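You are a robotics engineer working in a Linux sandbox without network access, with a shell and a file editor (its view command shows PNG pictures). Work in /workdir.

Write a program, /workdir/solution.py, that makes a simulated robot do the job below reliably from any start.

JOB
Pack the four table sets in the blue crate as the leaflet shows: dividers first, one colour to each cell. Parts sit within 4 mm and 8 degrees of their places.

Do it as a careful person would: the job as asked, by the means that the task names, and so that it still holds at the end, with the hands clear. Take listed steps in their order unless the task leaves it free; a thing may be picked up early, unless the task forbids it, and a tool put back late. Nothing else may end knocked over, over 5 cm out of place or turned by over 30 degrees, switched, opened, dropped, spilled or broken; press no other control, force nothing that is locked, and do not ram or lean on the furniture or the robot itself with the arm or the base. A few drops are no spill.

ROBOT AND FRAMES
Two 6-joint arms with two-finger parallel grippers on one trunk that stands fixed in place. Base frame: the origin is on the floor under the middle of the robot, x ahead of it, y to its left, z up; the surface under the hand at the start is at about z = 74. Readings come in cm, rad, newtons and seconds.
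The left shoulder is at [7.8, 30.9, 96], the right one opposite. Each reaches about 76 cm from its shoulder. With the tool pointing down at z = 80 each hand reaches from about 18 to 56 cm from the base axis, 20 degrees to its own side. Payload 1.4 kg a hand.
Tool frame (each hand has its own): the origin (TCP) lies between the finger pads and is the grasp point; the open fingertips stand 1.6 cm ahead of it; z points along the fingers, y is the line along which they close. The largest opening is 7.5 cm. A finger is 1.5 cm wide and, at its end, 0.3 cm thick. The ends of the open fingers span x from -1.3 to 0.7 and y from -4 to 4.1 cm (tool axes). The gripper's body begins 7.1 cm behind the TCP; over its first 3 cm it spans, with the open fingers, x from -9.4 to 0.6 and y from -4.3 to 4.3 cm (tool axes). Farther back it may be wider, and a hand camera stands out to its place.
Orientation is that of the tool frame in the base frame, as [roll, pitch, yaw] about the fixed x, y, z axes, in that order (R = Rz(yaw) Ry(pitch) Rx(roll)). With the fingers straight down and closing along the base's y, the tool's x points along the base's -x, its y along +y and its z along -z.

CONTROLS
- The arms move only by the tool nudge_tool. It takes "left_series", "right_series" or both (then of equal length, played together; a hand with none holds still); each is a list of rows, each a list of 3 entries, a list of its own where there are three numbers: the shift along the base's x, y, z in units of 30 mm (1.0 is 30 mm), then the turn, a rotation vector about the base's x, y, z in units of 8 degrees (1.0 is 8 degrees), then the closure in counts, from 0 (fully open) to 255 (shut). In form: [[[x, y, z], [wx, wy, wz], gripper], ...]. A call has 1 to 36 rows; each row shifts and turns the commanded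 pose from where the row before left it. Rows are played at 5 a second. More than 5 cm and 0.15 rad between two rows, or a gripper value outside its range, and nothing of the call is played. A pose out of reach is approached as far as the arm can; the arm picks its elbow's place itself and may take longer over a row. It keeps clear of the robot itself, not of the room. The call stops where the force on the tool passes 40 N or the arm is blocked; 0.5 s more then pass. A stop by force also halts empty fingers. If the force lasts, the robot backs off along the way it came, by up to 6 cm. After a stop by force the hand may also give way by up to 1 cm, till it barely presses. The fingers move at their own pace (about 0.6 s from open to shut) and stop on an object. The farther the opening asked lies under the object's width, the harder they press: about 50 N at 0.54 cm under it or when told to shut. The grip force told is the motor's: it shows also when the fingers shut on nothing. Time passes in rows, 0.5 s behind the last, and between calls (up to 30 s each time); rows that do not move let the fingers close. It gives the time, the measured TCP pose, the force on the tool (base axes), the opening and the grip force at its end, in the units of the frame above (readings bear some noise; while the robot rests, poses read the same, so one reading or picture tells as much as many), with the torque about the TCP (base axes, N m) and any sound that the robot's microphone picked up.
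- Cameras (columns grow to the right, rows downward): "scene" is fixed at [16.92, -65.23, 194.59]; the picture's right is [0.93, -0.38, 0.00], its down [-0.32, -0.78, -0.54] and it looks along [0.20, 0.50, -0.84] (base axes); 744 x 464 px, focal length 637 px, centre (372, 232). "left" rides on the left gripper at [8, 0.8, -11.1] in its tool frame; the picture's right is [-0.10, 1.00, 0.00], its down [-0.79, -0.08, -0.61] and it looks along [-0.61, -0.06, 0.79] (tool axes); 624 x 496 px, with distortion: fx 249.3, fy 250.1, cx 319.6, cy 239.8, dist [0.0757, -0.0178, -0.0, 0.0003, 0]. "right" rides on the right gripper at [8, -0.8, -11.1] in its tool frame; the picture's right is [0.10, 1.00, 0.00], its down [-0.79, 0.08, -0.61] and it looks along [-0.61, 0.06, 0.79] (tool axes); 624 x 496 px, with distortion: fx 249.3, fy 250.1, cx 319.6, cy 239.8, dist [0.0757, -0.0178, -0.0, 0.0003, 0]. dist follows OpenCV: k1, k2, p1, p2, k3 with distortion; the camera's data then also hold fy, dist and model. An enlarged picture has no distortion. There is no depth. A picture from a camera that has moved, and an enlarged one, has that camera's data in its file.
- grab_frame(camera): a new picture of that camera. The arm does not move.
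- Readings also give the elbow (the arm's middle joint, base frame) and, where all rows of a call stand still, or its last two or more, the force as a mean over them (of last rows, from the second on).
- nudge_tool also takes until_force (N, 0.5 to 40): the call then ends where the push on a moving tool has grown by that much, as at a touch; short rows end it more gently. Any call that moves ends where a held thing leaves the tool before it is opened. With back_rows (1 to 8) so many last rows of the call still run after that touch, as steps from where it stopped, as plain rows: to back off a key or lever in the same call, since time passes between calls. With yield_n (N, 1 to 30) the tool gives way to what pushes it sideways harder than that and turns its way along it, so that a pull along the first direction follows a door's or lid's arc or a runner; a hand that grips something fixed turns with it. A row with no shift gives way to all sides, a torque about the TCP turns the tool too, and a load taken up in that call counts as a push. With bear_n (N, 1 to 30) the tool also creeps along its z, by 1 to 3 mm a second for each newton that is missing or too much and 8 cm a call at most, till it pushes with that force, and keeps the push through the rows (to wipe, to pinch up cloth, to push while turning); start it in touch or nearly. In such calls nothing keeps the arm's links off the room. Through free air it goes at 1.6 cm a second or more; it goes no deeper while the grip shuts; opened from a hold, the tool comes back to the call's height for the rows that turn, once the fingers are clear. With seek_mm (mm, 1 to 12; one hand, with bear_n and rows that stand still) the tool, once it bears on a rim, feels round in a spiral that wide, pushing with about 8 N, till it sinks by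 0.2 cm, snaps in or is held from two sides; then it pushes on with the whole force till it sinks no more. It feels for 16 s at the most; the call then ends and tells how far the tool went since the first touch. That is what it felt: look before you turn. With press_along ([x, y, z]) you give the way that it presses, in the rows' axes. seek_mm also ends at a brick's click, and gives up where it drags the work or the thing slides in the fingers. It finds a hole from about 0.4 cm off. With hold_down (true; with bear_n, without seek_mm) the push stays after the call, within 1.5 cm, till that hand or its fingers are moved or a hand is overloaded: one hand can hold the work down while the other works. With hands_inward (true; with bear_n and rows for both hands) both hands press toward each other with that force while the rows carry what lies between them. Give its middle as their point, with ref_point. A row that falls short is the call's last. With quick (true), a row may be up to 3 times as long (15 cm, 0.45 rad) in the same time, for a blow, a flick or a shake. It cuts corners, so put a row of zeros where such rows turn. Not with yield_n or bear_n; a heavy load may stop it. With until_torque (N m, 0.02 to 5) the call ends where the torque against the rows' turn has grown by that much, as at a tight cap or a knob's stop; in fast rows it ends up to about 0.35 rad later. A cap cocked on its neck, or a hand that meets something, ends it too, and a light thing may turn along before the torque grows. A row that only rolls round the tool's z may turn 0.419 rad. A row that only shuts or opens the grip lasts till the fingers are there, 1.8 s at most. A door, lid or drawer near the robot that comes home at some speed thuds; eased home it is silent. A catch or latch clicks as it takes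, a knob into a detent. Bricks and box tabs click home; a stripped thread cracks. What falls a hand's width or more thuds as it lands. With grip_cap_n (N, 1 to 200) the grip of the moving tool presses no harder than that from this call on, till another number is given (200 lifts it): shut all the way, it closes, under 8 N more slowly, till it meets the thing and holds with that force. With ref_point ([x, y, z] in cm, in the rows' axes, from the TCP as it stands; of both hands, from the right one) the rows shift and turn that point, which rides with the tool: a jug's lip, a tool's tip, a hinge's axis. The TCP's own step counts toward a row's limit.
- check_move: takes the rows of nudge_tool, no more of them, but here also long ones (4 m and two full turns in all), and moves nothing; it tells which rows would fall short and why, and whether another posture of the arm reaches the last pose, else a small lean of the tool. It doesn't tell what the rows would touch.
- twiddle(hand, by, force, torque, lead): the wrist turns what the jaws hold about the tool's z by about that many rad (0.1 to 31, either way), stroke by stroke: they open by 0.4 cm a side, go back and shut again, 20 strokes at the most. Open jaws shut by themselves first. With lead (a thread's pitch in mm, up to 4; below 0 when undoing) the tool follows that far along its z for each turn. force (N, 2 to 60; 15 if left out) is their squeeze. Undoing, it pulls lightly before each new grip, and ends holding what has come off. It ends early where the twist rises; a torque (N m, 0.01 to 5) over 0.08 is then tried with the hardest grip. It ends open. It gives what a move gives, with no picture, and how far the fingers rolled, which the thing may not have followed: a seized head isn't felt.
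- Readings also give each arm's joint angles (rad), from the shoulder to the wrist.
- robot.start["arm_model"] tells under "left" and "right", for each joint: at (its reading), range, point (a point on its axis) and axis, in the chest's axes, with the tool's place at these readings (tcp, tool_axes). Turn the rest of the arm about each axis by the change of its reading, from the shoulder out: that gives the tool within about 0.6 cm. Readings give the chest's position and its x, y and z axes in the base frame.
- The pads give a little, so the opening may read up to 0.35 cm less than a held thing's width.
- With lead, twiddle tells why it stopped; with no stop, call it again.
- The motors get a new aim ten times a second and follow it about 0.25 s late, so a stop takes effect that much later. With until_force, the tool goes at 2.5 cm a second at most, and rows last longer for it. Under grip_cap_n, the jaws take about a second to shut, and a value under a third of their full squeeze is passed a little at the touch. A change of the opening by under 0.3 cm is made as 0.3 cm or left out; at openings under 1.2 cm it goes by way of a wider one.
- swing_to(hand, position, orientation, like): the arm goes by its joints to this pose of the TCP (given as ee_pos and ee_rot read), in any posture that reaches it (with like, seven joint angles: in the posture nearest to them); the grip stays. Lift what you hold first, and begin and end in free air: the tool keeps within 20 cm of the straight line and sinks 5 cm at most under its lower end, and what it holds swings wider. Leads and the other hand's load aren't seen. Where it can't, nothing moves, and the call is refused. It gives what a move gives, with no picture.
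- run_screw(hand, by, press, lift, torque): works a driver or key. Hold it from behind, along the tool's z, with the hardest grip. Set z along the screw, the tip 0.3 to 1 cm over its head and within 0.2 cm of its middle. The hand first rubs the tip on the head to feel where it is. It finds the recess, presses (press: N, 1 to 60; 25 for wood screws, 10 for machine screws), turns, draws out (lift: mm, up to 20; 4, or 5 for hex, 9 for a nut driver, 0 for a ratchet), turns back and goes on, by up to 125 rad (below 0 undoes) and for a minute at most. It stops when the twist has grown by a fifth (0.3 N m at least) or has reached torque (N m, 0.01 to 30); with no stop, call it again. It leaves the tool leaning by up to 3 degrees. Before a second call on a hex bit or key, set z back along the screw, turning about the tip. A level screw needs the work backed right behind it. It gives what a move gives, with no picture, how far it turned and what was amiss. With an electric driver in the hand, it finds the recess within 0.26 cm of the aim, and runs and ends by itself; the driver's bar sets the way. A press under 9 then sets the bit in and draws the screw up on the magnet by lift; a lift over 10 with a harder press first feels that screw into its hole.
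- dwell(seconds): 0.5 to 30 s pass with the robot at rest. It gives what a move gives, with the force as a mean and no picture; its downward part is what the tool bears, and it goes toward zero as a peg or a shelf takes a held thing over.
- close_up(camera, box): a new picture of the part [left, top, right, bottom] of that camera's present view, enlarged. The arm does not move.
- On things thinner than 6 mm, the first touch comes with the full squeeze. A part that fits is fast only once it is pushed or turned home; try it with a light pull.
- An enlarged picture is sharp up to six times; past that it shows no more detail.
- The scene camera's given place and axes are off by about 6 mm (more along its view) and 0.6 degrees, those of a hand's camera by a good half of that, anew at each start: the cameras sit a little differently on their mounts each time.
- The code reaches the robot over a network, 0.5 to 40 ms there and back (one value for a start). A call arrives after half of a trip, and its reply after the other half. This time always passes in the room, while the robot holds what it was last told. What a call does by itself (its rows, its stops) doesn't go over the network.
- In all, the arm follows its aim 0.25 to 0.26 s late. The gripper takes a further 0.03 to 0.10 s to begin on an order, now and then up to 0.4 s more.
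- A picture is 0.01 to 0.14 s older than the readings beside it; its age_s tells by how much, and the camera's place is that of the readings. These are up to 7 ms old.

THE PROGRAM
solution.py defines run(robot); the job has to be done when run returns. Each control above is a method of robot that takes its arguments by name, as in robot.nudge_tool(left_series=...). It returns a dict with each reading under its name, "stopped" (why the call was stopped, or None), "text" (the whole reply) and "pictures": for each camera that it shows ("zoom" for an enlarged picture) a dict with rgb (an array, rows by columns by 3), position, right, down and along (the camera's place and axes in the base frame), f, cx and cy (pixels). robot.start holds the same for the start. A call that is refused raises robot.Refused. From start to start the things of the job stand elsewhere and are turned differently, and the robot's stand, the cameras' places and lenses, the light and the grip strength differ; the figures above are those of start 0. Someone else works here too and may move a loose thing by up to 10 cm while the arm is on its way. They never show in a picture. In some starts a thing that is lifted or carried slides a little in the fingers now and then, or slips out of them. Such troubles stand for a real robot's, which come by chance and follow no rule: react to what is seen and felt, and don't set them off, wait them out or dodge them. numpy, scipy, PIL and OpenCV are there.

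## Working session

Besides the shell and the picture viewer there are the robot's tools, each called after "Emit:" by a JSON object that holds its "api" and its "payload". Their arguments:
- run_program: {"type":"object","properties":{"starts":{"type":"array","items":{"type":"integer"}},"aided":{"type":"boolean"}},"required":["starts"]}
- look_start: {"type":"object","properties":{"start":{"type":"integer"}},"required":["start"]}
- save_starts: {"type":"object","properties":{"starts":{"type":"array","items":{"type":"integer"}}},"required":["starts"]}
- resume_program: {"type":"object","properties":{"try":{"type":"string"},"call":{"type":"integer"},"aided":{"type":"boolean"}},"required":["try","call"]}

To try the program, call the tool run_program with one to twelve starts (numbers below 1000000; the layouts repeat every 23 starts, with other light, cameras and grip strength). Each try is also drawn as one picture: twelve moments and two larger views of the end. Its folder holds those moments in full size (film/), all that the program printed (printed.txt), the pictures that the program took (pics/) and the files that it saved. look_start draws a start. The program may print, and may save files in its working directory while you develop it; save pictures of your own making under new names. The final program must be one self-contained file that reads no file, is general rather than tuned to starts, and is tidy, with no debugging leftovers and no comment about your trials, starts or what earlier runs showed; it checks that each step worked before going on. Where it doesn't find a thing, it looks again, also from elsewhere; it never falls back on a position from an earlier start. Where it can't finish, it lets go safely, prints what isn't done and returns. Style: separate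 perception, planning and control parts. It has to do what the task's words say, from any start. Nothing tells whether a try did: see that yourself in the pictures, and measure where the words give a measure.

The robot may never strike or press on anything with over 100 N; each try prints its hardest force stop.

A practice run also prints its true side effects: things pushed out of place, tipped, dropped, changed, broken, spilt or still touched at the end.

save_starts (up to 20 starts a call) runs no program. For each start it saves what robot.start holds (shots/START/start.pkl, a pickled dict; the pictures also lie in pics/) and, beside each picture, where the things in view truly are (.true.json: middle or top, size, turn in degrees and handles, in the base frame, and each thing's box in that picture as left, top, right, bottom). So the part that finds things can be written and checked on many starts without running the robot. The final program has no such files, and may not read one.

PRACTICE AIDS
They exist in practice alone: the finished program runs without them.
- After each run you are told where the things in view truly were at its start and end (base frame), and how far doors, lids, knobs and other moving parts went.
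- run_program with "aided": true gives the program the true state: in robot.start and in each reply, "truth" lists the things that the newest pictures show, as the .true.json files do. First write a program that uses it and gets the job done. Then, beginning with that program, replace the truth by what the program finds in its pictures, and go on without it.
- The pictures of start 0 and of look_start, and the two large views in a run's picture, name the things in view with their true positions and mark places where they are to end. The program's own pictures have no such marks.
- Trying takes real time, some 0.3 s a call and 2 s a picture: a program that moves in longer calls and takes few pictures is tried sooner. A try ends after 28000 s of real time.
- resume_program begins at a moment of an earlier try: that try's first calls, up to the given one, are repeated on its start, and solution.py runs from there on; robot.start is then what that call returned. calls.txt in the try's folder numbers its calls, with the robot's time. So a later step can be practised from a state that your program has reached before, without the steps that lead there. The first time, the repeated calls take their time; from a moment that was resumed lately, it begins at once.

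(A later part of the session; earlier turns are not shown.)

```bash
cd /workdir && wc -l src/*.py && cat dev/build.sh && cat src/g_task.py
```

```text
   173 src/a_base.py
   211 src/b_shapes.py
   431 src/c_perception.py
   550 src/d_world.py
   497 src/e_planning.py
   182 src/f_control.py
   427 src/g_task.py
   118 src/z_dev.py
  2589 total
cd /workdir; if [ "$1" = final ]; then cat src/[a-y]_*.py > solution.py; else cat src/[a-z]_*.py $1 > solution.py; fi; python3 -c "import solution"; wc -l solution.py


# ======================================================================================================
# TASK
# ======================================================================================================

class Scout:
    """Takes the arms through free air, and keeps the world up to date with what their cameras see."""

    def __init__(self, world, rig):
        self.world, self.rig = world, rig
        self.used = {name: [] for name in HANDS}
        self.clues, self.crate_known = [], False

    def travel(self, hand, q, gap=FULL_GAP):
        """Takes an arm to joint readings; empty fingers take a gap on the way."""
        load = self.world.load_of(hand)
        if not load:
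            self.rig.set_gap(hand, gap)
        surroundings = surroundings_of(self.world, [load], [self.world.other(hand)])
        self.rig.fly(hand, plan_path(hand, surroundings, q, hand.gap if load else max(gap, hand.gap), load))

    def park(self, hand, outward=60):
        if np.linalg.norm(hand.reading - folded(outward)) > 0.1:
            self.travel(hand, folded(outward))

    def make_room(self, worker, tools, target):
        """Has the other arm stand clear of a worker's way through some tool poses, with its camera on a target."""
        watcher = self.world.other(worker)
        q = watching_posture(self.world, watcher, worker, [worker.reading_for(tool) for tool in tools], target)
        if q is not watcher.reading:
            self.travel(watcher, q)

    def look(self, cameras, subject=None, target=None, radius=17.0):
        """Takes pictures and updates all that they show. Gives them, and whether the subject was found."""
        world = self.world
        views = [self.rig.picture(camera, subject.middle if subject else target, radius) for camera in cameras]
        if world.observe(views, world.crate) is False:
            matched, shown = world.agreement(views, world.crate)
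            if matched < 0.45 * (shown - 20):
                self.crate_known = False
                raise Setback('the crate is not where it was')
        for thing, view in itertools.product(world.things, views):
            if thing not in (subject, world.crate):
                world.take_in(view, thing)
        for view in views if subject else ():
            world.reconsider(view, subject)
        return views, subject and world.observe(views, subject)

    def confirm(self, thing, *camera_sets):
        """Looks at a thing until it is seen. If it never is and no hand has it, it counts as lost."""
        if not any(self.look(cameras, thing)[1] for cameras in camera_sets):
            if not thing.holder:
                self.lose(thing)
            raise Setback(f'the {thing} is not where it was')

    def lose(self, thing):
        self.clues.insert(0, thing.middle)
        self.world.things.remove(thing)
        self.world.shake(thing.middle)

    def find_crate(self):
        for camera, *turns in LOOKOUTS:
            for outward, name in sorted(zip(turns, HANDS), reverse=True):
                self.park(self.world.hands[name], outward)
            self.crate_known = any(self.world.discover_crate(self.rig.picture(camera, pose[:3, 3], 22))
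                                   for pose in self.world.crate_candidates(self.rig.picture(camera))[:2])
            if self.crate_known:
                return
        raise Setback('the crate was not found')

    def scan(self, name, spots):
        """Views of spots on the table, each from a new posture of a hand, and one by the scene camera.

        Each comes with its camera's pose relative to the crate, which outlasts later corrections."""
        world, hand, records = self.world, self.world.hands[name], []
        self.park(world.other(hand))
        for spot in spots:
            q = viewpoint(hand, surroundings_of(world), spot, self.used[name])
            if q is not None:
                self.used[name].append(q)
                self.travel(hand, q)
                view, = self.look([name])[0]
                world.see_jaws(view)
                records.append((view, inverse(world.crate.pose) @ view.pose))
        view, = self.look(['scene'], target=np.mean(spots, axis=0) + 3 * Z, radius=20)[0]
        return records + [(view, inverse(world.crate.pose) @ view.pose)]

    def discover(self, records, wanted, centre=None):
        for view, local in records:
            view.pose = self.world.crate.pose @ local
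        self.world.discover([view for view, _ in records], wanted, centre)

    def calibrate(self, name):
        """Learns an arm's errors from views of the crate."""
        crate = self.world.crate
        self.scan(name, [crate.pose[:3, 3]] * 3)
        matched, shown = self.world.agreement([self.rig.picture(name)], crate)
        if matched < 0.75 * max(shown, 50):
            raise Setback(f'the {name} camera does not show the crate where it should be')

    def survey(self, wanted):
        """Calibrates the arms and finds the parts beside the crate."""
        crate, records = self.world.crate, []
        for name, side in SIDE.items():
            self.calibrate(name)
            records += self.scan(name, crate.pose[:3, 3] + SURVEY_SPOTS * (1, side, 1))
        self.discover(records, wanted)

    def search(self, wanted):
        """Looks for missing parts: where they were last seen, near their like, and then all over the table."""
        world = self.world
        clues = self.clues[:world.missing(wanted).total()]
        centres = clues + [clue + 13 * offset for clue in clues for offset in circle(3)]
        centres += [thing.middle for kind, _ in world.missing(wanted) for thing in world.of_kind(kind)]
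        centres += [world.crate.middle + y * Y for y in (-35, 35, 0)]
        for area in apart(np.array([shift(x, y, TABLE_Z) for x, y, _ in centres]), 12, 8):
            if world.missing(wanted):
                records = self.scan('left' if area[1, 3] > 0 else 'right', apply(area, 4 * circle(3)))
                self.discover(records, wanted, area[:3, 3] if clues else None)


SURVEY_SPOTS = np.array([(0, 20, 0), (6, 32, 0), (-8, 38, 0), (0, 44, 0)])
CAMERAS = ('scene',) + HANDS


class Handler:
    """Takes parts and sets them down."""

    def __init__(self, world, rig, scout):
        self.world, self.rig, self.scout = world, rig, scout
        self.vacated = []

    def pick(self, thing, hold):
        """Takes a thing from where it stands, or from the other hand."""
        hand, grasp, rig, giver = hold.hand, hold.grasp, self.rig, thing.holder
        reach, way = inverse(thing.slack_pose) @ hold.tool, way_out(hold.tool, grasp)

        def tool_as_seen():
            if np.linalg.norm(rotation_vector(inverse(hold.tool) @ thing.slack_pose @ reach)) > 30 * DEG:
                raise Setback(f'the {thing} is turned otherwise than it seemed')
            return thing.slack_pose @ reach

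        if thing.kind == 'spoon':
            self.scout.look(['scene'], thing)
        self.scout.travel(hand, hand.reading_for(moved(hold.tool, grasp.standoff * way)), grasp.entry_gap)
        self.scout.confirm(thing, HANDS if giver else [hand.name], CAMERAS)
        tool = tool_as_seen()
        rig.line(hand, moved(tool, (grasp.standoff - 1) * way), moved(tool, 0.4 * way))
        rig.expect(hand, hand.reading_for(tool), 1.3)
        self.scout.look([hand.name] + ['scene'] * (not thing.round or not thing.upright), thing)
        tool = tool_as_seen()
        rig.aim(hand, [Z], np.eye(4), apply(tool, [Z]), (0.1, 0.1, 0.1))
        rig.lower(hand, Z, apply(tool, Z)[2], 0.12)
        rig.expect(hand, hand.reading_for(tool), 0.7)
        rig.grip(hand, 0)
        if hand.empty:
            raise Setback(f'the fingers missed the {thing}')
        # The fingers square the thing between them, but leave it as it is along their pads.
        held = from_twist(twist_between(hand.pose, thing.pose @ reach) * (1, 0, 1, 0, 1, 0)) @ inverse(grasp.holding)
        if giver:
            given = thing.grasp
            rig.grip(giver, given.exit_gap)
            self.attach(thing, hold, held)
            rig.withdraw(giver, given)
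        else:
            self.draw_out(thing, hold, held)

    def attach(self, thing, hold, held):
        thing.grasp = hold.grasp
        self.world.put(thing, hold.hand.pose @ held, held_spread(thing, held), hold.hand)

    def draw_out(self, thing, hold, held):
        """Lifts a thing off its place. If the arm sags, it has stuck and its tray hangs on it, so it is put back."""
        hand, carrier, stand = hold.hand, thing.parent, thing.slack_pose
        pocketed = thing.upright and not thing.round
        free = stand @ inverse(held) if pocketed and thing.kind == 'spoon' else eased(thing, hand.pose)
        slide = (free - hand.pose)[:3, 3] * (thing.kind == 'divider')
        self.world.drag(carrier, free[:3, 3], 0.7 * slide, 0.03 if thing.round else 0.2 + 0.3 * np.linalg.norm(slide))
        if thing.upright and not thing.in_crate:
            self.vacated.append((thing.kind, self.world.tracker.leave_behind(thing)))
        self.attach(thing, hold, held)
        if np.linalg.norm(free - hand.pose) > 0.15:
            self.rig.line(hand, free, stride=0.5)
        self.rig.line(hand, lifted := moved(free, LIFT * way_up(thing, free)))
        if pocketed and hand.pose[2, 3] < lifted[2, 3] - 1.2:
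            self.rig.line(hand, free, stride=0.7)
            self.let_go(thing, stand, carrier)
            raise Setback(f'the {thing} has stuck')

    def let_go(self, thing, pose, carrier):
        hand = thing.holder
        self.rig.grip(hand, thing.grasp.exit_gap)
        self.world.put(thing, pose, resting_spread(pose, *SETTLING[thing.kind]), carrier)
        self.rig.withdraw(hand, thing.grasp)

    def check_hold(self, thing, cameras):
        """Sees how a thing now sits in the fingers. True if the pictures tell it."""
        _, seen = self.scout.look(cameras, thing, radius=13 if thing.kind == 'spoon' else 17)
        if thing.holder.empty and not seen:
            raise Setback(f'the {thing} has left the fingers')
        return seen

    def hand_over(self, thing, goal):
        """Passes a thing to the other hand. Gives the hold with which that one will set it down at a goal."""
        giver, taker = thing.holder, self.world.other(thing.holder)
        self.check_hold(thing, [giver.name, 'scene'])
        router = Router(self.world, thing)
        meeting = router.meeting(giver, thing.grasp, router.receivable(taker, goal))
        if meeting is None:
            raise Setback(f'the {thing} cannot be handed over')
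        self.scout.make_room(giver, [meeting.giving], meeting.giving[:3, 3])
        self.scout.travel(giver, giver.reading_for(meeting.giving))
        self.check_hold(thing, HANDS)
        self.pick(thing, meeting.put._replace(tool=thing.pose @ meeting.taking))
        if meeting.put.tool is not None:
            self.scout.make_room(taker, [meeting.put.tool], goal.pose[:3, 3] + 4 * Z)
        return meeting.put

    def put_down(self, thing, goal, hold):
        hand, grasp = hold.hand, hold.grasp
        seat = min((Frame(spin @ grasp.release, goal) for spin in symmetries(thing)),
                   key=lambda seat: np.linalg.norm(twist_between(tool_for(thing, seat.pose), hold.tool)[3:]))
        self.scout.travel(hand, hand.reading_for(tool_for(thing, seat.pose, LIFT)))
        self.scout.make_room(hand, [hold.tool], goal.pose[:3, 3] + 4 * Z)
        self.check_hold(thing, [hand.name] if thing.round else HANDS)
        {'divider': self.insert_divider, 'spoon': self.insert_spoon}.get(thing.kind, self.set_vessel)(thing, seat)
        self.let_go(thing, seat.pose @ inverse(grasp.release), goal.parent)
        self.scout.confirm(thing, HANDS, CAMERAS)

    def dip(self, thing, seat, points, targets, tolerances, depth):
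        """Aims points of a held thing at targets in a seat's axes, and lowers the first by a depth past its target."""
        held = apply(thing.local, points)
        self.rig.aim(thing.holder, held, seat.pose, np.array(targets), tolerances)
        self.rig.lower(thing.holder, held[0], apply(seat.pose, targets[0])[2] - depth, 0.2 + 0.2 * depth)

    def insert_divider(self, thing, seat):
        """Dips the near end into its slot, sets it against the wall, and lets the far end down into its own slot."""
        hand, rim = thing.holder, Crate.HEIGHT - Crate.FLOOR
        toward = np.sign(seat.pose[:3, 0] @ (arm_base(hand.name) - seat.pose[:3, 3]))
        ends = np.array([12.7 * toward * X, -12.7 * toward * X])

        def hold_ends_at(near, far, past):
            slanted = seat.pose @ shift(past * toward) @ turn('y', toward * (far - near) / 25.4)
            self.rig.line(hand, tool_for(thing, slanted, (near + far) / 2), stride=0.7)

        def depths_in_slots():
            self.check_hold(thing, CAMERAS)
            return [(rim - z) * (abs(y) < 0.4) for _, y, z in apply(inverse(seat.pose) @ thing.pose, ends)]

        near_depth = 0
        for aside in (0, 0, 0, 0.15, -0.15, 0):
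            if near_depth < 0.3:
                hold_ends_at(rim + 0.5, rim + 2.3, -0.2)
                self.check_hold(thing, CAMERAS)
                self.dip(thing, seat, ends, ends + (-0.2 * toward, aside, rim),
                         [(0.12, 0.045, 0.1), (9, 0.12, 99)], 0.8)
                near_depth, _ = depths_in_slots()
            if near_depth >= 0.3:
                hold_ends_at(rim - 1.0, rim + 0.6, 0.1)
                for height, leeway, depth in ((0.25, 0.1, 0), (0.1, 0.05, 1.0)):
                    self.dip(thing, seat, ends[::-1], ends[::-1] + [(0.1 * toward, aside, rim + height), 2.7 * Z],
                             [(0.15, leeway, 0.1), (9, 0.15, 99)], depth)
                hold_ends_at(-0.5, -0.5, 0)
                near_depth, far_depth = depths_in_slots()
                if min(near_depth, far_depth) > rim - 1.0:
                    return
        raise Setback(f'the {thing} does not go into its slots')

    def insert_spoon(self, thing, seat):
        hand, rim = thing.holder, Crate.POCKET_TOP - Crate.FLOOR
        for x, y in ((0, 0), (0, 0), (0.25, 0), (-0.25, 0), (0, 0.25), (0, -0.25)):
            self.rig.line(hand, tool_for(thing, seat.pose, rim + 0.7))
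            self.check_hold(thing, CAMERAS)
            self.dip(thing, seat, [0 * Z], [(x, y, rim)], (0.06, 0.06, 0.1), 0.9)
            if (inverse(seat.pose) @ thing.pose)[2, 3] < rim - 0.45:
                self.rig.line(hand, tool_for(thing, seat.pose, 1.8), tool_for(thing, seat.pose), stride=0.7)
                if self.check_hold(thing, HANDS) and np.linalg.norm((thing.pose - seat.pose)[:2, 3]) < 0.6:
                    return
        raise Setback(f'the {thing} does not go into its pocket')

    def set_vessel(self, thing, seat):
        self.rig.line(thing.holder, tool_for(thing, seat.pose, 5.5), tool_for(thing, seat.pose, 0.8))
        self.check_hold(thing, CAMERAS)
        for leeway in (0.15, 0.19, math.inf):
            self.dip(thing, seat, [0 * Z], [0 * Z], (0.08, 0.08, 0.1), 0.03)
            if ground_distance(thing, seat) < leeway:
                return
            self.rig.hoist(thing.holder, thing.local[:3, 3], 0.6)

    def get_clear(self):
        """Takes both hands into free air after a setback, and forgets a thing that has left the fingers."""
        self.rig.call('dwell', seconds=1.0)
        for hand in self.world.hands.values():
            load = self.world.load_of(hand)
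            if not load and hand.grip_force > 10:
                self.rig.grip(hand, min(FULL_GAP, hand.gap + 1.5))
            if hand.pose[2, 3] < CRUISING_Z - 2:
                self.world.mishaps.append(hand.pose)
                self.rig.line(hand, moved(hand.pose, LIFT * (Z if load else way_out(hand.pose))))
            if load and hand.empty and not self.scout.look([hand.name], load)[1]:
                self.scout.lose(load)


def tool_for(thing, pose, height=0.0):
    """The tool's pose that holds a thing at some height above a pose."""
    return moved(pose @ inverse(thing.local), height * Z)


class Packer:
    """Works through the leaflet until every place is seen to be filled."""
    ATTEMPTS = 6

    def __init__(self, robot):
        self.world = World(robot.start)
        self.rig = Rig(robot, self.world)
        self.scout = Scout(self.world, self.rig)
        self.handler = Handler(self.world, self.rig, self.scout)
        self.steps, self.latest = [], None

    @property
    def places(self):
        return [place for step in self.steps for place in step]

    @property
    def wanted(self):
        return Counter((place.kind, place.colour) for place in self.places)

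    def attempt(self, action, *arguments):
        """Runs an action. After a setback, says so and gets the hands clear. True if it worked."""
        try:
            action(*arguments)
            return True
        except Setback as setback:
            print(f'Setback: {setback}.')
        self.world.unsettle()
        for _ in range(3):
            with contextlib.suppress(Setback):
                self.handler.get_clear()
                break
        return False

    def occupant(self, place):
        """The thing that sits well enough in a place. The one just set down has to leave a margin."""
        limit = 0.7 if place is self.latest and place.attempts < 3 and place.kind in ('bowl', 'cup') else 1.0
        return next((thing for thing in self.world.of_kind(place.kind, place.colour)
                     if not thing.holder and misfit(thing, place) < limit), None)

    def open_places(self):
        """The empty places with nothing packed above them, of the first step that has any."""
        def is_open(place):
            above = self.places[self.places.index(place):]
            return not any(self.occupant(other) for other in above if ground_distance(other, place) < 1)

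        return next(filter(None, (list(filter(is_open, step)) for step in self.steps)), [])

    def choose(self, places):
        """The next errand toward filling some places, or None."""
        packed, kind, errands = [self.occupant(place) for place in self.places], places[0].kind, []
        for colour in dict.fromkeys(place.colour for place in places):
            things = [thing for thing in self.world.of_kind(kind, colour) if thing not in packed]
            errands += share_out(self.world, things, [place for place in places if place.colour == colour],
                                 self.rests_for(kind), self.free_spots())
        return most_urgent([errand for errand in errands if errand.route.take])

    def free_spots(self):
        """The spots on the trays from which a dish or a bowl has gone."""
        return unoccupied([spot for kind, spot in self.handler.vacated if kind in ('dish', 'bowl')], self.world.things, 10)

    def rests_for(self, kind):
        """The free places where a thing of some kind can stand for a while."""
        places = unoccupied([place for place in self.places if place.kind == kind], self.world.of_kind(kind), 4)
        if kind == 'spoon':
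            return [Frame(place.local @ flip, place.parent) for place in places for flip in FLIPS]
        return {'divider': [], 'dish': self.free_spots()}.get(kind, self.free_spots() + places)

    def carry(self, thing, route):
        _, take, put, stop = route
        self.scout.make_room(take.hand, [hold.tool for hold in (take, put) if hold.hand is take.hand],
                             stop.pose[:3, 3] + 4 * Z)
        if not thing.holder:
            self.handler.pick(thing, take)
        if put.hand is not take.hand:
            put = self.handler.hand_over(thing, stop)
        if put.tool is not None:
            self.handler.put_down(thing, stop, put)

    def fill_one(self, places):
        if not self.scout.crate_known:
            self.scout.find_crate()
        missing = self.world.missing(self.wanted)
        if any(missing[place.kind, place.colour] for place in places):
            self.scout.search(self.wanted)
        thing, self.latest, route = self.choose(places) or (None, places[0], None)
        self.latest.attempts += 1
        if thing is None:
            raise Setback(f'no {places[0].colour} {places[0].kind} is within reach')
        self.carry(thing, route)
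        if route.stop is not self.latest and (route := Router(self.world, thing).best_route(self.latest)).take:
            self.carry(thing, route)

    def get_bearings(self):
        self.world.forget()
        for name in HANDS:
            self.world.see_jaws(self.rig.picture(name))
        self.scout.find_crate()
        self.steps = leaflet_steps(self.world.crate)
        self.scout.survey(self.wanted)
        self.scout.search(self.wanted)

    def stand_back(self):
        for hand in sorted(self.world.hands.values(), key=lambda hand: -hand.pose[2, 3]):
            self.scout.park(hand, 20)

    def pack(self):
        if not any(self.attempt(self.get_bearings) for _ in range(3)):
            print('Nothing is packed: the crate was not found.')
            return
        while (places := self.open_places()) and max(place.attempts for place in places) < self.ATTEMPTS:
            self.attempt(self.fill_one, places)
        self.attempt(self.stand_back)
        left = [f'{place.colour} {place.kind}' for place in self.places if not self.occupant(place)]
        print('Not packed: ' + ', '.join(left) + '.' if left else 'All parts are packed.')


def run(robot):
    Packer(robot).pack()
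```

```bash
cd /workdir && cat src/e_planning.py
```

```text
# ======================================================================================================
# PLANNING
# ======================================================================================================

LIFT, CRUISING_Z = 6.5, TABLE_Z + 17.5
CLIP_PLAY = 10 * DEG
FINGERS_DOWN = turn('y', math.pi)
FINGER_APEX, FINGER_WEDGE = np.array([FINGER_FRONT, 0, 2.73]), 41.4 * DEG

# ------------------------------------------------------------------------------------------------------
# The leaflet: where each part belongs, in the crate's axes
# ------------------------------------------------------------------------------------------------------

ALLOWED_DISTANCE, ALLOWED_ANGLE = 0.4, 8 * DEG
CELL_COLOURS = {(1, 1): 'green', (1, -1): 'white', (-1, 1): 'white', (-1, -1): 'green'}
FOOT_HEIGHTS = {'dish': Crate.FLOOR, 'bowl': Crate.FLOOR + 0.5, 'cup': Crate.FLOOR + 1.3}


class Place(Frame):
    def __init__(self, crate, kind, colour, local):
        super().__init__(local, crate)
        self.kind, self.colour, self.attempts = kind, colour, 0


def leaflet_steps(crate):
    """The places to be filled, step by step."""
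    steps = [[Place(crate, 'divider', 'yellow', shift(z=Crate.FLOOR) @ turn('z', 90 * DEG))],
             [Place(crate, 'divider', 'red', shift(z=Crate.FLOOR))]]
    for kind, height in FOOT_HEIGHTS.items():
        steps.append([Place(crate, kind, colour, shift(x * Crate.CELL, y * Crate.CELL, height))
                      for (x, y), colour in CELL_COLOURS.items()])
    steps.append([Place(crate, 'spoon', colour,
                        shift(x * Crate.POCKET, y * Crate.POCKET, Crate.FLOOR) @ turn('z', math.atan2(y, x)))
                  for (x, y), colour in CELL_COLOURS.items()])
    return steps


def symmetries(thing):
    """The turns about its z that leave a thing looking the same."""
    count = 24 if thing.round else 2 if thing.kind == 'divider' else 1
    return [turn('z', 2 * math.pi * k / count) for k in range(count)]


def misfit(thing, place):
    """How far a thing is off a place, as a share of what the job allows."""
    offset = inverse(place.pose) @ thing.pose
    distance = np.linalg.norm(apply(offset, thing.shape.middle) - thing.shape.middle)
    angle = min(np.linalg.norm(rotation_vector(offset @ spin)) for spin in symmetries(thing))
    return max(distance / ALLOWED_DISTANCE, (tilt_of(offset) if thing.round else angle) / ALLOWED_ANGLE)


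# ------------------------------------------------------------------------------------------------------
# Grasps
# ------------------------------------------------------------------------------------------------------

# The tool's pose in a part's axes as the fingers close and once they have squared the part; from how far they come;
# the gap that they come and leave with; how much less than the best the grasp is liked for taking the part and for
# setting it down; how the part stands in its place when it is let go; from which of its sides the fingers come; and
# whether their tips touch what it lies on.
Grasp = namedtuple('Grasp', 'closing holding standoff entry_gap exit_gap take_cost set_cost release side flat',
                   defaults=[np.eye(4), Z, False])
FLIPS = np.eye(4), turn('z', math.pi)


def degrees(*values):
    return np.array(values) * DEG


def pinch(depth, tilt):
    """The tool reaching down over an edge that runs along x, tilted along the edge toward its camera."""
    apex_depth = depth + 1.33 * math.cos(tilt - 24 * DEG)
    sideways = apex_depth * (math.tan(tilt) + math.tan(tilt - FINGER_WEDGE)) / 2
    return shift(sideways, 0, -apex_depth) @ FINGERS_DOWN @ turn('y', -tilt) @ shift(*-FINGER_APEX)


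def tilt_cost(tilt):
    return ((tilt - 8 * DEG) / (30 * DEG)) ** 2


def flat_grasps(middles, across, normal, width, tilts):
    """Grasps from edge to edge by the very fingertips, for a part that lies flat."""
    for middle, side, flip, tilt in itertools.product(middles, (normal, -normal), FLIPS, tilts):
        face = shift(*middle)
        face[:3, :3] = np.column_stack([np.cross(across, side), across, side])
        pose = face @ shift(z=-0.5) @ flip @ FINGERS_DOWN @ turn('y', -tilt) @ shift(z=-1.5)
        yield Grasp(pose, pose, 4, width + 1.7, width + 1.7, 2, 12, side=-pose[:3, 2], flat=True)


def divider_grasps():
    """Pinches of the top edge. Where the arm can't stand upright, the fingers close on the strip at a lean."""
    for offset, tilt, lean in itertools.product((2.5, -2.5, -5, -7.5, -10), degrees(8, 22, 35, 45),
                                                degrees(*np.arange(-25, 26, 2.5))):
        depth = 1.9 if abs(lean) < 12 * DEG else 1.4
        closing = (shift(offset, 0, 4.2 - depth) @ turn('x', lean) @ shift(0, depth * math.sin(lean) / 2, depth)
                   @ pinch(depth, tilt))
        yield Grasp(closing, shift(offset, 0, 4.2) @ pinch(depth, tilt), 4, 2.2 + abs(lean), 1.8,
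                    tilt_cost(tilt) / 3 + (offset / 15) ** 2 + (lean / (6 * DEG)) ** 2,
                    1.5 * tilt_cost(tilt) + (offset / 7) ** 2)
    yield from flat_grasps([(x, 0, 2.1) for x in (-4, 4, -8, 8)], Z, Y, 4.2, degrees(4, 20))


def spoon_grasps():
    """Pinches of the head, between its hollow and its back or from edge to edge."""
    for tilt, flip in itertools.product(degrees(-10, 5, 20, 33, 43, 52, 62), FLIPS):
        reach = flip @ FINGERS_DOWN @ turn('y', -tilt)
        pose = shift(0.39, 0, 10.2) @ turn('y', 2.6 * DEG) @ turn('z', 90 * DEG) @ reach @ shift(0.9, 0, 0.9)
        yield Grasp(pose, pose, 6.5, 4.0, 3.6, 0, tilt_cost(tilt))
        pose = shift(-0.1, 0, 10.2) @ reach @ shift(0.7, 0, 0)
        yield Grasp(pose, pose, 5.5, 6.8, 6.4, 1.8, tilt_cost(tilt))
    yield from flat_grasps([6.1 * Z, 2.5 * Z], Y, X, 1.1, degrees(-32, -26, 5, 23, 29))


def cup_grasps(shape):
    """Grasps across the rim. With the most slanted ones, a cup that lies on its side can be stood up."""
    for tilt in degrees(0, 12, 24, 35, 44, 50, 55):
        pose = shift(z=shape.rim_z) @ pinch(1.3, tilt)
        yield Grasp(pose, pose, 4, FULL_GAP, 6.8, tilt_cost(tilt) / 2, tilt_cost(tilt) ** 2)
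    for tilt in degrees(-100, -80, -62, -54, -47, 44, 51, 65, 85, 105, 120):
        pose = shift(z=shape.rim_z - 0.3) @ FINGERS_DOWN @ turn('y', -tilt) @ shift(0.7, 0, 0)
        yield Grasp(pose, pose, 4, FULL_GAP, 6.8, 2, 12, side=-pose[:3, 2])


def wall_grasps(shape, flare, depth, raises, recoil):
    """Pinches of a flared wall. The fingers may need their side of the vessel raised to have room in a cell.

    As the vessel touches down, the soft wrist gives way by recoil."""
    rim, foot = shift(0, shape.rim_radius, shape.rim_z), shift(y=-shape.wall[0, 0])
    for tilt, flip, upright, raised in itertools.product(degrees(5, 20, 32), FLIPS, (0, 0.4, 0.8), raises):
        closing, holding = (rim @ turn('x', -lean) @ flip @ pinch(depth, tilt) for lean in ((1 - upright) * flare, flare))
        yield Grasp(closing, holding, 4, 1.9, 2.3 if raised else 1.5, upright + upright ** 2,
                    tilt_cost(tilt) + (raised - raises[0]) / (10 * DEG),
                    shift(y=-recoil) @ foot @ turn('x', raised) @ inverse(foot))


GRASPS = {'divider': list(divider_grasps()), 'spoon': list(spoon_grasps()), 'cup': list(cup_grasps(SHAPES['cup'])),
          'bowl': list(wall_grasps(SHAPES['bowl'], 14 * DEG, 1.7, degrees(0), 0.1)),
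          'dish': list(wall_grasps(SHAPES['dish'], 33 * DEG, 1.1, degrees(15, 22), 0))}


# ------------------------------------------------------------------------------------------------------
# Free space
# ------------------------------------------------------------------------------------------------------

class Obstacles:
    """Points to keep clear of, above the table."""

    def __init__(self, bodies, clouds=()):
        self.points = np.concatenate([apply(pose, shape.cloud) for pose, shape in bodies] + list(clouds))
        self.tree = KDTree(self.points)

    def clearance(self, bodies, limit=2.0, floor=TRAY_Z):
        """The least distance of (pose, shape) pairs from everything, up to a limit."""
        for pose, shape in bodies:
            limit = min(limit, (shape.corners @ pose[2, :3]).min() + pose[2, 3] - floor)
            near = self.tree.query_ball_point(apply(pose, shape.middle), shape.radius + max(limit, 0))
            if near and limit > 0:
                points = apply(inverse(pose), self.points[near])
                limit = min(solid.distance(points, limit) for solid in shape.solids)
        return limit

    def arm_clearance(self, hand, q, gap, load=None, limit=2.0):
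        """The clearance of an arm, also from its own base, and of the thing that it holds."""
        bodies = hand.bodies(q, gap)
        if load is not None:
            bodies.insert(0, (bodies[2][0] @ load.local, load.shape))
        corners = np.concatenate([apply(pose, shape.corners) for pose, shape in bodies[:-3]]) - arm_base(hand.name)
        return self.clearance(bodies, min(limit, np.hypot(corners[:, 0], corners[:, 1]).min() - 10))


def surroundings_of(world, ignored=(), arms=()):
    """The things, the robot's shelf, the leaflet that leans back behind the crate, and some arms as they stand."""
    clouds = [box(np.arange(SHELF[0][1], 12, -1), np.arange(*SHELF[1]), np.linspace(*SHELF[2], 5))]
    if world.crate in world.things:
        y, z = np.meshgrid(np.arange(-24, 24.1), np.arange(36.0))
        foot = world.crate.pose[0, 3] + Crate.HALF + 1
        foot = min(foot + 4, max([foot] + [apply(thing.pose, thing.shape.corners)[:, 0].max()
                                           for thing in world.things if not thing.holder]))
        clouds.append(np.stack([foot + 0.3 * z, world.crate.pose[1, 3] + y, TABLE_Z + z], axis=2).reshape(-1, 3))
    return Obstacles([(thing.pose, thing.shape) for thing in world.things if thing not in ignored]
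                     + [body for hand in arms for body in hand.bodies(hand.reading, hand.gap)], clouds)


def plan_path(hand, surroundings, goal, gap, load=None):
    """Joint readings that lead to a goal, arching up and drawing in no more than it takes to keep clear."""
    start = hand.reading
    shares = np.linspace(0, 1, 3 + int(max(abs(goal - start) * (50, 45, 35, 25, 18, 16)) / 1.5))
    wanted = 0.9 * min(surroundings.arm_clearance(hand, q, gap, load) for q in (start, goal))
    wanted = wanted + (1.8 - wanted) * ramp(np.minimum(shares, 1 - shares) * len(shares), 1, 5)
    arch = np.sin(ramp(np.minimum(shares, 1 - shares), 0, 0.25) * math.pi / 2)
    best = -math.inf, None
    for rise, fold in ((0, 0), (0.06, 0), (0.12, 0), (0.2, 0), (0.08, 0.3), (0.12, -0.3), (0.2, 0.3), (0.35, 0),
                       (0.35, -0.3), (0.35, 0.4), (0.2, 0.7), (0.5, 0.7)):
        detour = np.array([0, -rise - fold / 2, fold, rise - fold / 2, 0, 0])
        path = np.clip(start + shares[:, None] * (goal - start) + arch[:, None] * detour, JOINT_LOW, JOINT_HIGH)
        spare = 0.0
        for q, distance in zip(path[1:-1], wanted[1:-1]):
            spare = min(spare, surroundings.arm_clearance(hand, q, gap, load) - distance)
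            if spare <= best[0]:
                break
        if spare > best[0]:
            best = spare, path
        if spare >= 0:
            break
    return best[1]


# ------------------------------------------------------------------------------------------------------
# Routes: from where a part is to where it belongs
# ------------------------------------------------------------------------------------------------------

# A grasp as one hand applies it, with the tool's pose in the room. Without a pose, the hand just keeps the part.
Hold = namedtuple('Hold', 'cost hand grasp tool', defaults=[None] * 3)
# The holds with which a part is taken and then set down at a stop. With different hands, it is handed over.
Route = namedtuple('Route', 'cost take put stop', defaults=[None] * 3)
# A handover: the pose of the giver's tool in the room, that of the taker's on the part, and the taker's next hold.
Meeting = namedtuple('Meeting', 'giving taking put')
NO_HOLD, NO_ROUTE = Hold(math.inf), Route(math.inf)
REGRIP_COST = 2.0
MEETING_POSES = [shift(37, 0, CRUISING_Z) @ turn('z', yaw) @ turn('x', lean)
                 for yaw in degrees(*range(0, 360, 18)) for lean in degrees(0, -20, 20, -45, 45, -70, 70)]


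def ground_distance(one, other):
    return np.linalg.norm((one.pose - other.pose)[:2, 3])


def unoccupied(frames, things, distance):
    return [frame for frame in frames if all(thing.holder or np.linalg.norm((thing.middle - frame.pose[:3, 3])[:2]) > distance
                                             for thing in things)]


def by_cost(options):
    return sorted((option for option in options if option[0] < math.inf), key=lambda option: option[0])


def way_out(tool, grasp=None):
    """The direction in which fingers leave: as near to their grasp's side, or to straight up, as their pads allow."""
    return tool[:3, :3] @ unit((grasp.side @ grasp.closing[:3, :3] if grasp else tool[2, :3]) * (1, 0, 1))


def way_up(thing, tool):
    """The direction in which a part is drawn from its place."""
    return way_out(tool) if thing.kind == 'divider' and thing.upright else Z


def eased(thing, tool):
    """Where a tool goes before it draws a part out. A divider that leans too far jams in its clips, so the hand
    first swings upright about its wrist, and the tray slides along a little."""
    lean = math.asin(tool[2, 1]) if thing.kind == 'divider' and thing.upright else 0.0
    swing = (lean - np.clip(lean, -CLIP_PLAY, CLIP_PLAY)) * unit(np.cross(Z, tool[:3, 1]))
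    wrist = shift(*(tool @ TOOL_TO_WRIST)[:3, 3])
    swung = wrist @ from_twist([0, 0, 0, *swing]) @ inverse(wrist) @ tool
    return moved(swung, (tool - swung)[2, 3] * Z)


def beds(thing, spots):
    """The ways of laying a fallen part on some spots, with the same side up."""
    attitude = max(ATTITUDES[thing.kind], key=lambda attitude: attitude[2, 0] * thing.pose[2, 0] - abs(attitude[2, 2]))
    x, y, _ = apply(attitude, thing.shape.middle)
    lying = shift(-x, -y, -apply(attitude, thing.shape.corners)[:, 2].min()) @ attitude
    return [Frame(spot.local @ turn('z', yaw) @ lying, spot.parent)
            for spot in sorted(spots, key=lambda spot: spot.pose[0, 3]) if ground_distance(spot, thing) < 35
            for yaw in degrees(*range(0, 360, 45))]


def posture_cost(hand, tool, approaches):
    """How awkward a tool pose and the ways to it are; infinite if impossible. A straight arm can't be aimed well."""
    room, elbow = 1.0, math.pi
    for approach in (0 * Z, *approaches):
        q = hand.reading_for(moved(tool, approach))
        room, elbow = min(room, joint_room(q)), min(elbow, q[2])
        if room < 0.035:
            return math.inf
    return 1.5 * ramp(room, 0.3, 0.035) ** 2 + 10 * ramp(elbow, 0.95, 0.4) ** 2


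class Router:
    """Plans how one thing gets from where it is to a goal."""

    def __init__(self, world, thing):
        self.hands, self.thing, self.spins = list(world.hands.values()), thing, symmetries(thing)
        self.surroundings, self.mishaps = surroundings_of(world, [thing]), world.mishaps
        self.grasps = sorted(GRASPS[thing.kind], key=lambda grasp: grasp.take_cost + grasp.set_cost)
        self.holds = {}

    def best_route(self, goal, rests=(), spots=()):
        """The first leg toward a goal. A part that has fallen awkwardly is first laid down anew on a free spot."""
        best = self.route_from(self.thing, goal, rests)
        if self.thing.kind == 'divider':
            return self.from_hand_to_hand(goal, best)
        for bed in beds(self.thing, spots) if not self.thing.upright else ():
            if best.cost > 12:
                first = self.direct(self.thing, bed, 0, Route(min(best.cost, 50) - 3 * REGRIP_COST))
                cost = first.cost + self.route_from(bed, goal, rests).cost if first.take else math.inf
                if cost + REGRIP_COST < best.cost:
                    best = first._replace(cost=cost)
        return best

    def route_from(self, start, goal, rests):
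        """The route to a goal, or to one of some rests if it pays to get a new grasp there."""
        best = self.direct(start, goal)
        for rest in rests if best.cost > 2 * REGRIP_COST else ():
            limit = min(best.cost, 50) - REGRIP_COST
            first = self.direct(start, rest, 0.1, Route(limit))
            second = self.direct(rest, goal, 1.0, Route(limit - first.cost))
            if second.take:
                best = first._replace(cost=first.cost + second.cost + REGRIP_COST)
        return best

    def direct(self, start, goal, care=1.0, best=NO_ROUTE):
        """The best route with one grasp, if it beats the best so far; care tells how much accuracy matters."""
        for grasp, hand in itertools.product(self.grasps, self.hands):
            if grasp.take_cost + care * grasp.set_cost < best.cost:
                take = self.taking(hand, grasp, start)
                if take.cost + care * grasp.set_cost < best.cost:
                    put = self.setting(hand, grasp, goal, care)
                    if take.cost + put.cost < best.cost:
                        best = Route(take.cost + put.cost, take, put, goal)
        return best

    def from_hand_to_hand(self, goal, best):
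        """The best route with a handover, if it beats the best so far."""
        for giver, taker in itertools.permutations(self.hands):
            takes = by_cost(self.taking(giver, grasp, self.thing) for grasp in self.grasps
                            if grasp.take_cost + REGRIP_COST < best.cost)
            puts = self.receivable(taker, goal) if takes else []
            for take in takes:
                meeting = self.meeting(giver, take.grasp,
                                       [put for put in puts if take.cost + put.cost + REGRIP_COST < best.cost])
                if meeting:
                    best = Route(take.cost + meeting.put.cost + REGRIP_COST, take, meeting.put, goal)
        return best

    def taking(self, hand, grasp, start):
        if start is self.thing and start.holder:
            held = hand is start.holder and grasp is start.grasp
            return Hold(grasp.take_cost, hand, grasp, hand.pose) if held else NO_HOLD
        return self.hold_at(start, hand, grasp, True, grasp.take_cost)

    def setting(self, hand, grasp, goal, care=1.0):
        return self.hold_at(goal, hand, grasp, False, care * grasp.set_cost)

    def hold_at(self, frame, hand, grasp, taking, grasp_cost):
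        key = frame, hand, id(grasp), taking
        if key not in self.holds:
            pose = frame.slack_pose if frame is self.thing else frame.pose
            grip, gap = (grasp.closing, grasp.entry_gap) if taking else (grasp.release @ grasp.holding, grasp.exit_gap)
            self.holds[key] = self.best_hold(hand, grasp, [pose @ spin @ grip for spin in self.spins], gap)
        return self.holds[key]._replace(cost=self.holds[key].cost + grasp_cost)

    def best_hold(self, hand, grasp, tools, gap):
        """The best of several tool poses, by posture and by clearance."""
        best, clear = NO_HOLD, self.surroundings.clearance
        ways = [(LIFT * way_up(self.thing, tool), grasp.standoff * way_out(tool, grasp)) for tool in tools]
        for cost, tool in by_cost((posture_cost(hand, tool, way), tool) for tool, way in zip(tools, ways)):
            if cost >= best.cost:
                break
            bodies = hand.bodies(hand.reading_for(tool), gap)
            floor = TABLE_Z - 1.5 if grasp.flat else TRAY_Z
            clearance = min(clear(bodies[:2], 1.0, floor), clear(bodies[2:]) / 2 - 0.15)
            repeats = sum(np.linalg.norm(twist_between(tool, mishap) * (1, 1, 1, 4, 4, 4)) < 2 for mishap in self.mishaps)
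            cost += 3 * ramp(clearance, 0.8, 0.0) ** 2 + 1.5 * repeats
            if clearance > 0.02 and cost < best.cost:
                best = Hold(cost, hand, grasp, tool)
        return best

    def receivable(self, taker, goal):
        """The holds that suit a thing which the other hand holds fast. For one that has fallen, any will do."""
        grasps = [grasp for grasp in self.grasps if not grasp.flat and np.allclose(grasp.closing, grasp.holding)]
        fallen = self.thing.grasp.flat if self.thing.holder else not self.thing.upright
        return by_cost([self.setting(taker, grasp, goal) for grasp in grasps]
                       + [Hold(10 + grasp.set_cost, taker, grasp) for grasp in grasps if fallen])

    def meeting(self, giver, grasp, puts):
        """The handover from a giver's grasp for the first of some holds that allows one."""
        holding = inverse(self.thing.local) if self.thing.holder else grasp.holding
        given = Obstacles(giver.head(holding, grasp.exit_gap))
        for put, spin in itertools.product(puts, self.spins):
            taking = spin @ put.grasp.holding
            if given.clearance(put.hand.head(taking, put.grasp.entry_gap), 4.0, -math.inf) < 3.5:
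                continue
            grips = (giver, grasp, holding), (put.hand, put.grasp, taking)
            for _, pose in by_cost((self.meeting_cost(pose, grips), pose) for pose in MEETING_POSES):
                one, other = (hand.bodies(hand.reading_for(pose @ grip), 2.0) for hand, _, grip in grips)
                if min(Obstacles(one).clearance(other, 4.0), self.surroundings.clearance(one + other, 4.0)) > 3:
                    return Meeting(pose @ holding, taking, put)
        return None

    @staticmethod
    def meeting_cost(pose, grips):
        cost = 0.3 * tilt_of(pose)
        for hand, grasp, grip in grips:
            if cost < math.inf:
                cost += posture_cost(hand, pose @ grip, [LIFT * way_out(pose @ grip, grasp)])
        return cost


Errand = namedtuple('Errand', 'thing place route')


def share_out(world, things, places, rests, spots):
    """Shares like things out among their places. One that is at a place already stays there."""
    costs, errands = np.zeros((len(things), len(places))), {}
    for (i, thing), (j, place) in itertools.product(enumerate(things), enumerate(places)):
        errands[i, j] = Errand(thing, place, Router(world, thing).best_route(place, rests, spots))
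        costs[i, j] = min(30, errands[i, j].route.cost) - 20 * (ground_distance(thing, place) < 4)
    return [errands[pair] for pair in zip(*linear_sum_assignment(costs))]


def most_urgent(errands):
    """The errand for a thing in hand or misplaced, or else the hardest one whose place no other needs as a rest."""
    def urgency(errand):
        needed = any(ground_distance(other.route.stop, errand.place) < 4 for other in errands if other is not errand)
        return (bool(errand.thing.holder), errand.thing.in_crate, not needed, -errand.place.attempts,
                errand.route.cost)

    return max(errands, key=urgency, default=None)


# ------------------------------------------------------------------------------------------------------
# Postures to look from
# ------------------------------------------------------------------------------------------------------

# The line of sight that passes clear of the fingers, as the z axis of a frame on the tool.
SIGHT = shift(8.0, 0, -11.1) @ turn('y', -14 * DEG)


def folded(outward):
    return np.array([-outward * DEG, -0.25, 1.95, 0.95, math.pi / 2, 0])


# The cameras that scan the table while nothing on it is known, with how far the left and the right arm turn outward.
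LOOKOUTS = (('scene', 60, 60), ('scene', 10, 85), ('scene', 85, 10), ('left', -20, 20), ('left', 0, 20),
            ('left', -45, 20), ('right', 25, -40), ('left', 25, 20), ('right', 20, -10))


@functools.cache
def high_postures(name):
    """A stock of postures high above the table, each with the frame of its line of sight."""
    postures = RANDOM.uniform((-1.3, -0.5, 0.7, 0.3, 0.5, -1.8), (1.1, 0.9, 2.3, 1.33, 2.65, 1.8), (25000, 6))
    tools = np.array([tool_at(name, q) for q in postures])
    high = tools[:, 2, 3] > CRUISING_Z
    return postures[high], tools[high] @ SIGHT


def sight_postures(hand, target, distances, aside):
    """Readings at which a hand's camera has a target at most an angle aside, each with the camera's place."""
    postures, eyes = high_postures(hand.name)
    seen = np.einsum('nji,nj->ni', eyes[:, :3, :3], target - eyes[:, :3, 3])
    facing = (abs(unit(seen)[:, :2]) < np.sin([5 * DEG, aside])).all(axis=1)
    facing &= (distances[0] < seen[:, 2]) & (seen[:, 2] < distances[1])
    return [(q - hand.excess(q), eye[:3, 3]) for q, eye in zip(postures[facing], eyes[facing])]


def viewpoint(hand, surroundings, target, used):
    """A posture from which a hand's camera sees a target: steeply, and unlike the used ones."""
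    def cost(option):
        q, eye = option
        novelty = min([np.linalg.norm((q - other) * (1.5, 1, 1, 1, 1, 0.5)) for other in used] + [1.0])
        return (0.4 / (novelty + 0.01) - 2.5 * unit(eye - target)[2] + ramp(np.linalg.norm(eye - target), 42, 58)
                + 0.1 * np.linalg.norm(q - hand.reading))

    options = sorted(sight_postures(hand, target, (29, 58), 14 * DEG), key=cost)
    return next((q for q, _ in options if surroundings.arm_clearance(hand, q, FULL_GAP, limit=4) > 3.5), None)


def watching_posture(world, hand, worker, postures, target):
    """A posture from which a hand watches a target, clear of the other arm on its way through some postures.

    It should look across the worker's own line of sight, past the worker, and not block the scene camera's view."""
    way = [q for start, end in zip([worker.reading] + postures, postures) for q in np.linspace(start, end, 5)]
    busy = Obstacles([body for q in way for body in worker.bodies(q, FULL_GAP)[2:]])
    surroundings = surroundings_of(world)
    probes, across = target + np.vstack([0 * Z, 3.5 * circle(6)]), tool_at(worker.name, postures[-1])[:3, 1]

    def hidden(eye, arm, q):
        return behind(probes - eye, triangles_from(shift(*eye), arm.bodies(q, FULL_GAP)[2:]), 0).mean()

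    def view_cost(q, eye):
        sight = unit(eye - target)
        return (np.linalg.norm(eye - target) / 50 - sight[2] + ramp(abs(sight @ across), 0.45, 0)
                + 2 * hidden(eye, worker, postures[-1]) + 0.15 * np.linalg.norm(q - hand.reading)
                + 0.4 * (q is not hand.reading))

    options = sight_postures(hand, target, (36, 65), 25 * DEG)
    if (abs(unit(apply(inverse(hand.pose @ SIGHT), target)) - Z) < (0.2, 0.55, 0.2)).all():
        options.append((hand.reading, (hand.pose @ SIGHT)[:3, 3]))
    best = math.inf, folded(70)
    for cost, q in sorted(((view_cost(*option), option[0]) for option in options), key=lambda option: option[0]):
        if cost < best[0] and surroundings.arm_clearance(hand, q, FULL_GAP, limit=4) > 3:
            room = busy.clearance(hand.bodies(q, FULL_GAP), 13)
            cost += ramp(room, 13, 7) + 0.7 * hidden(world.cameras['scene'].pose[:3, 3], hand, q)
            if room > 7 and cost < best[0]:
                best = cost, q
    return best[1]
```

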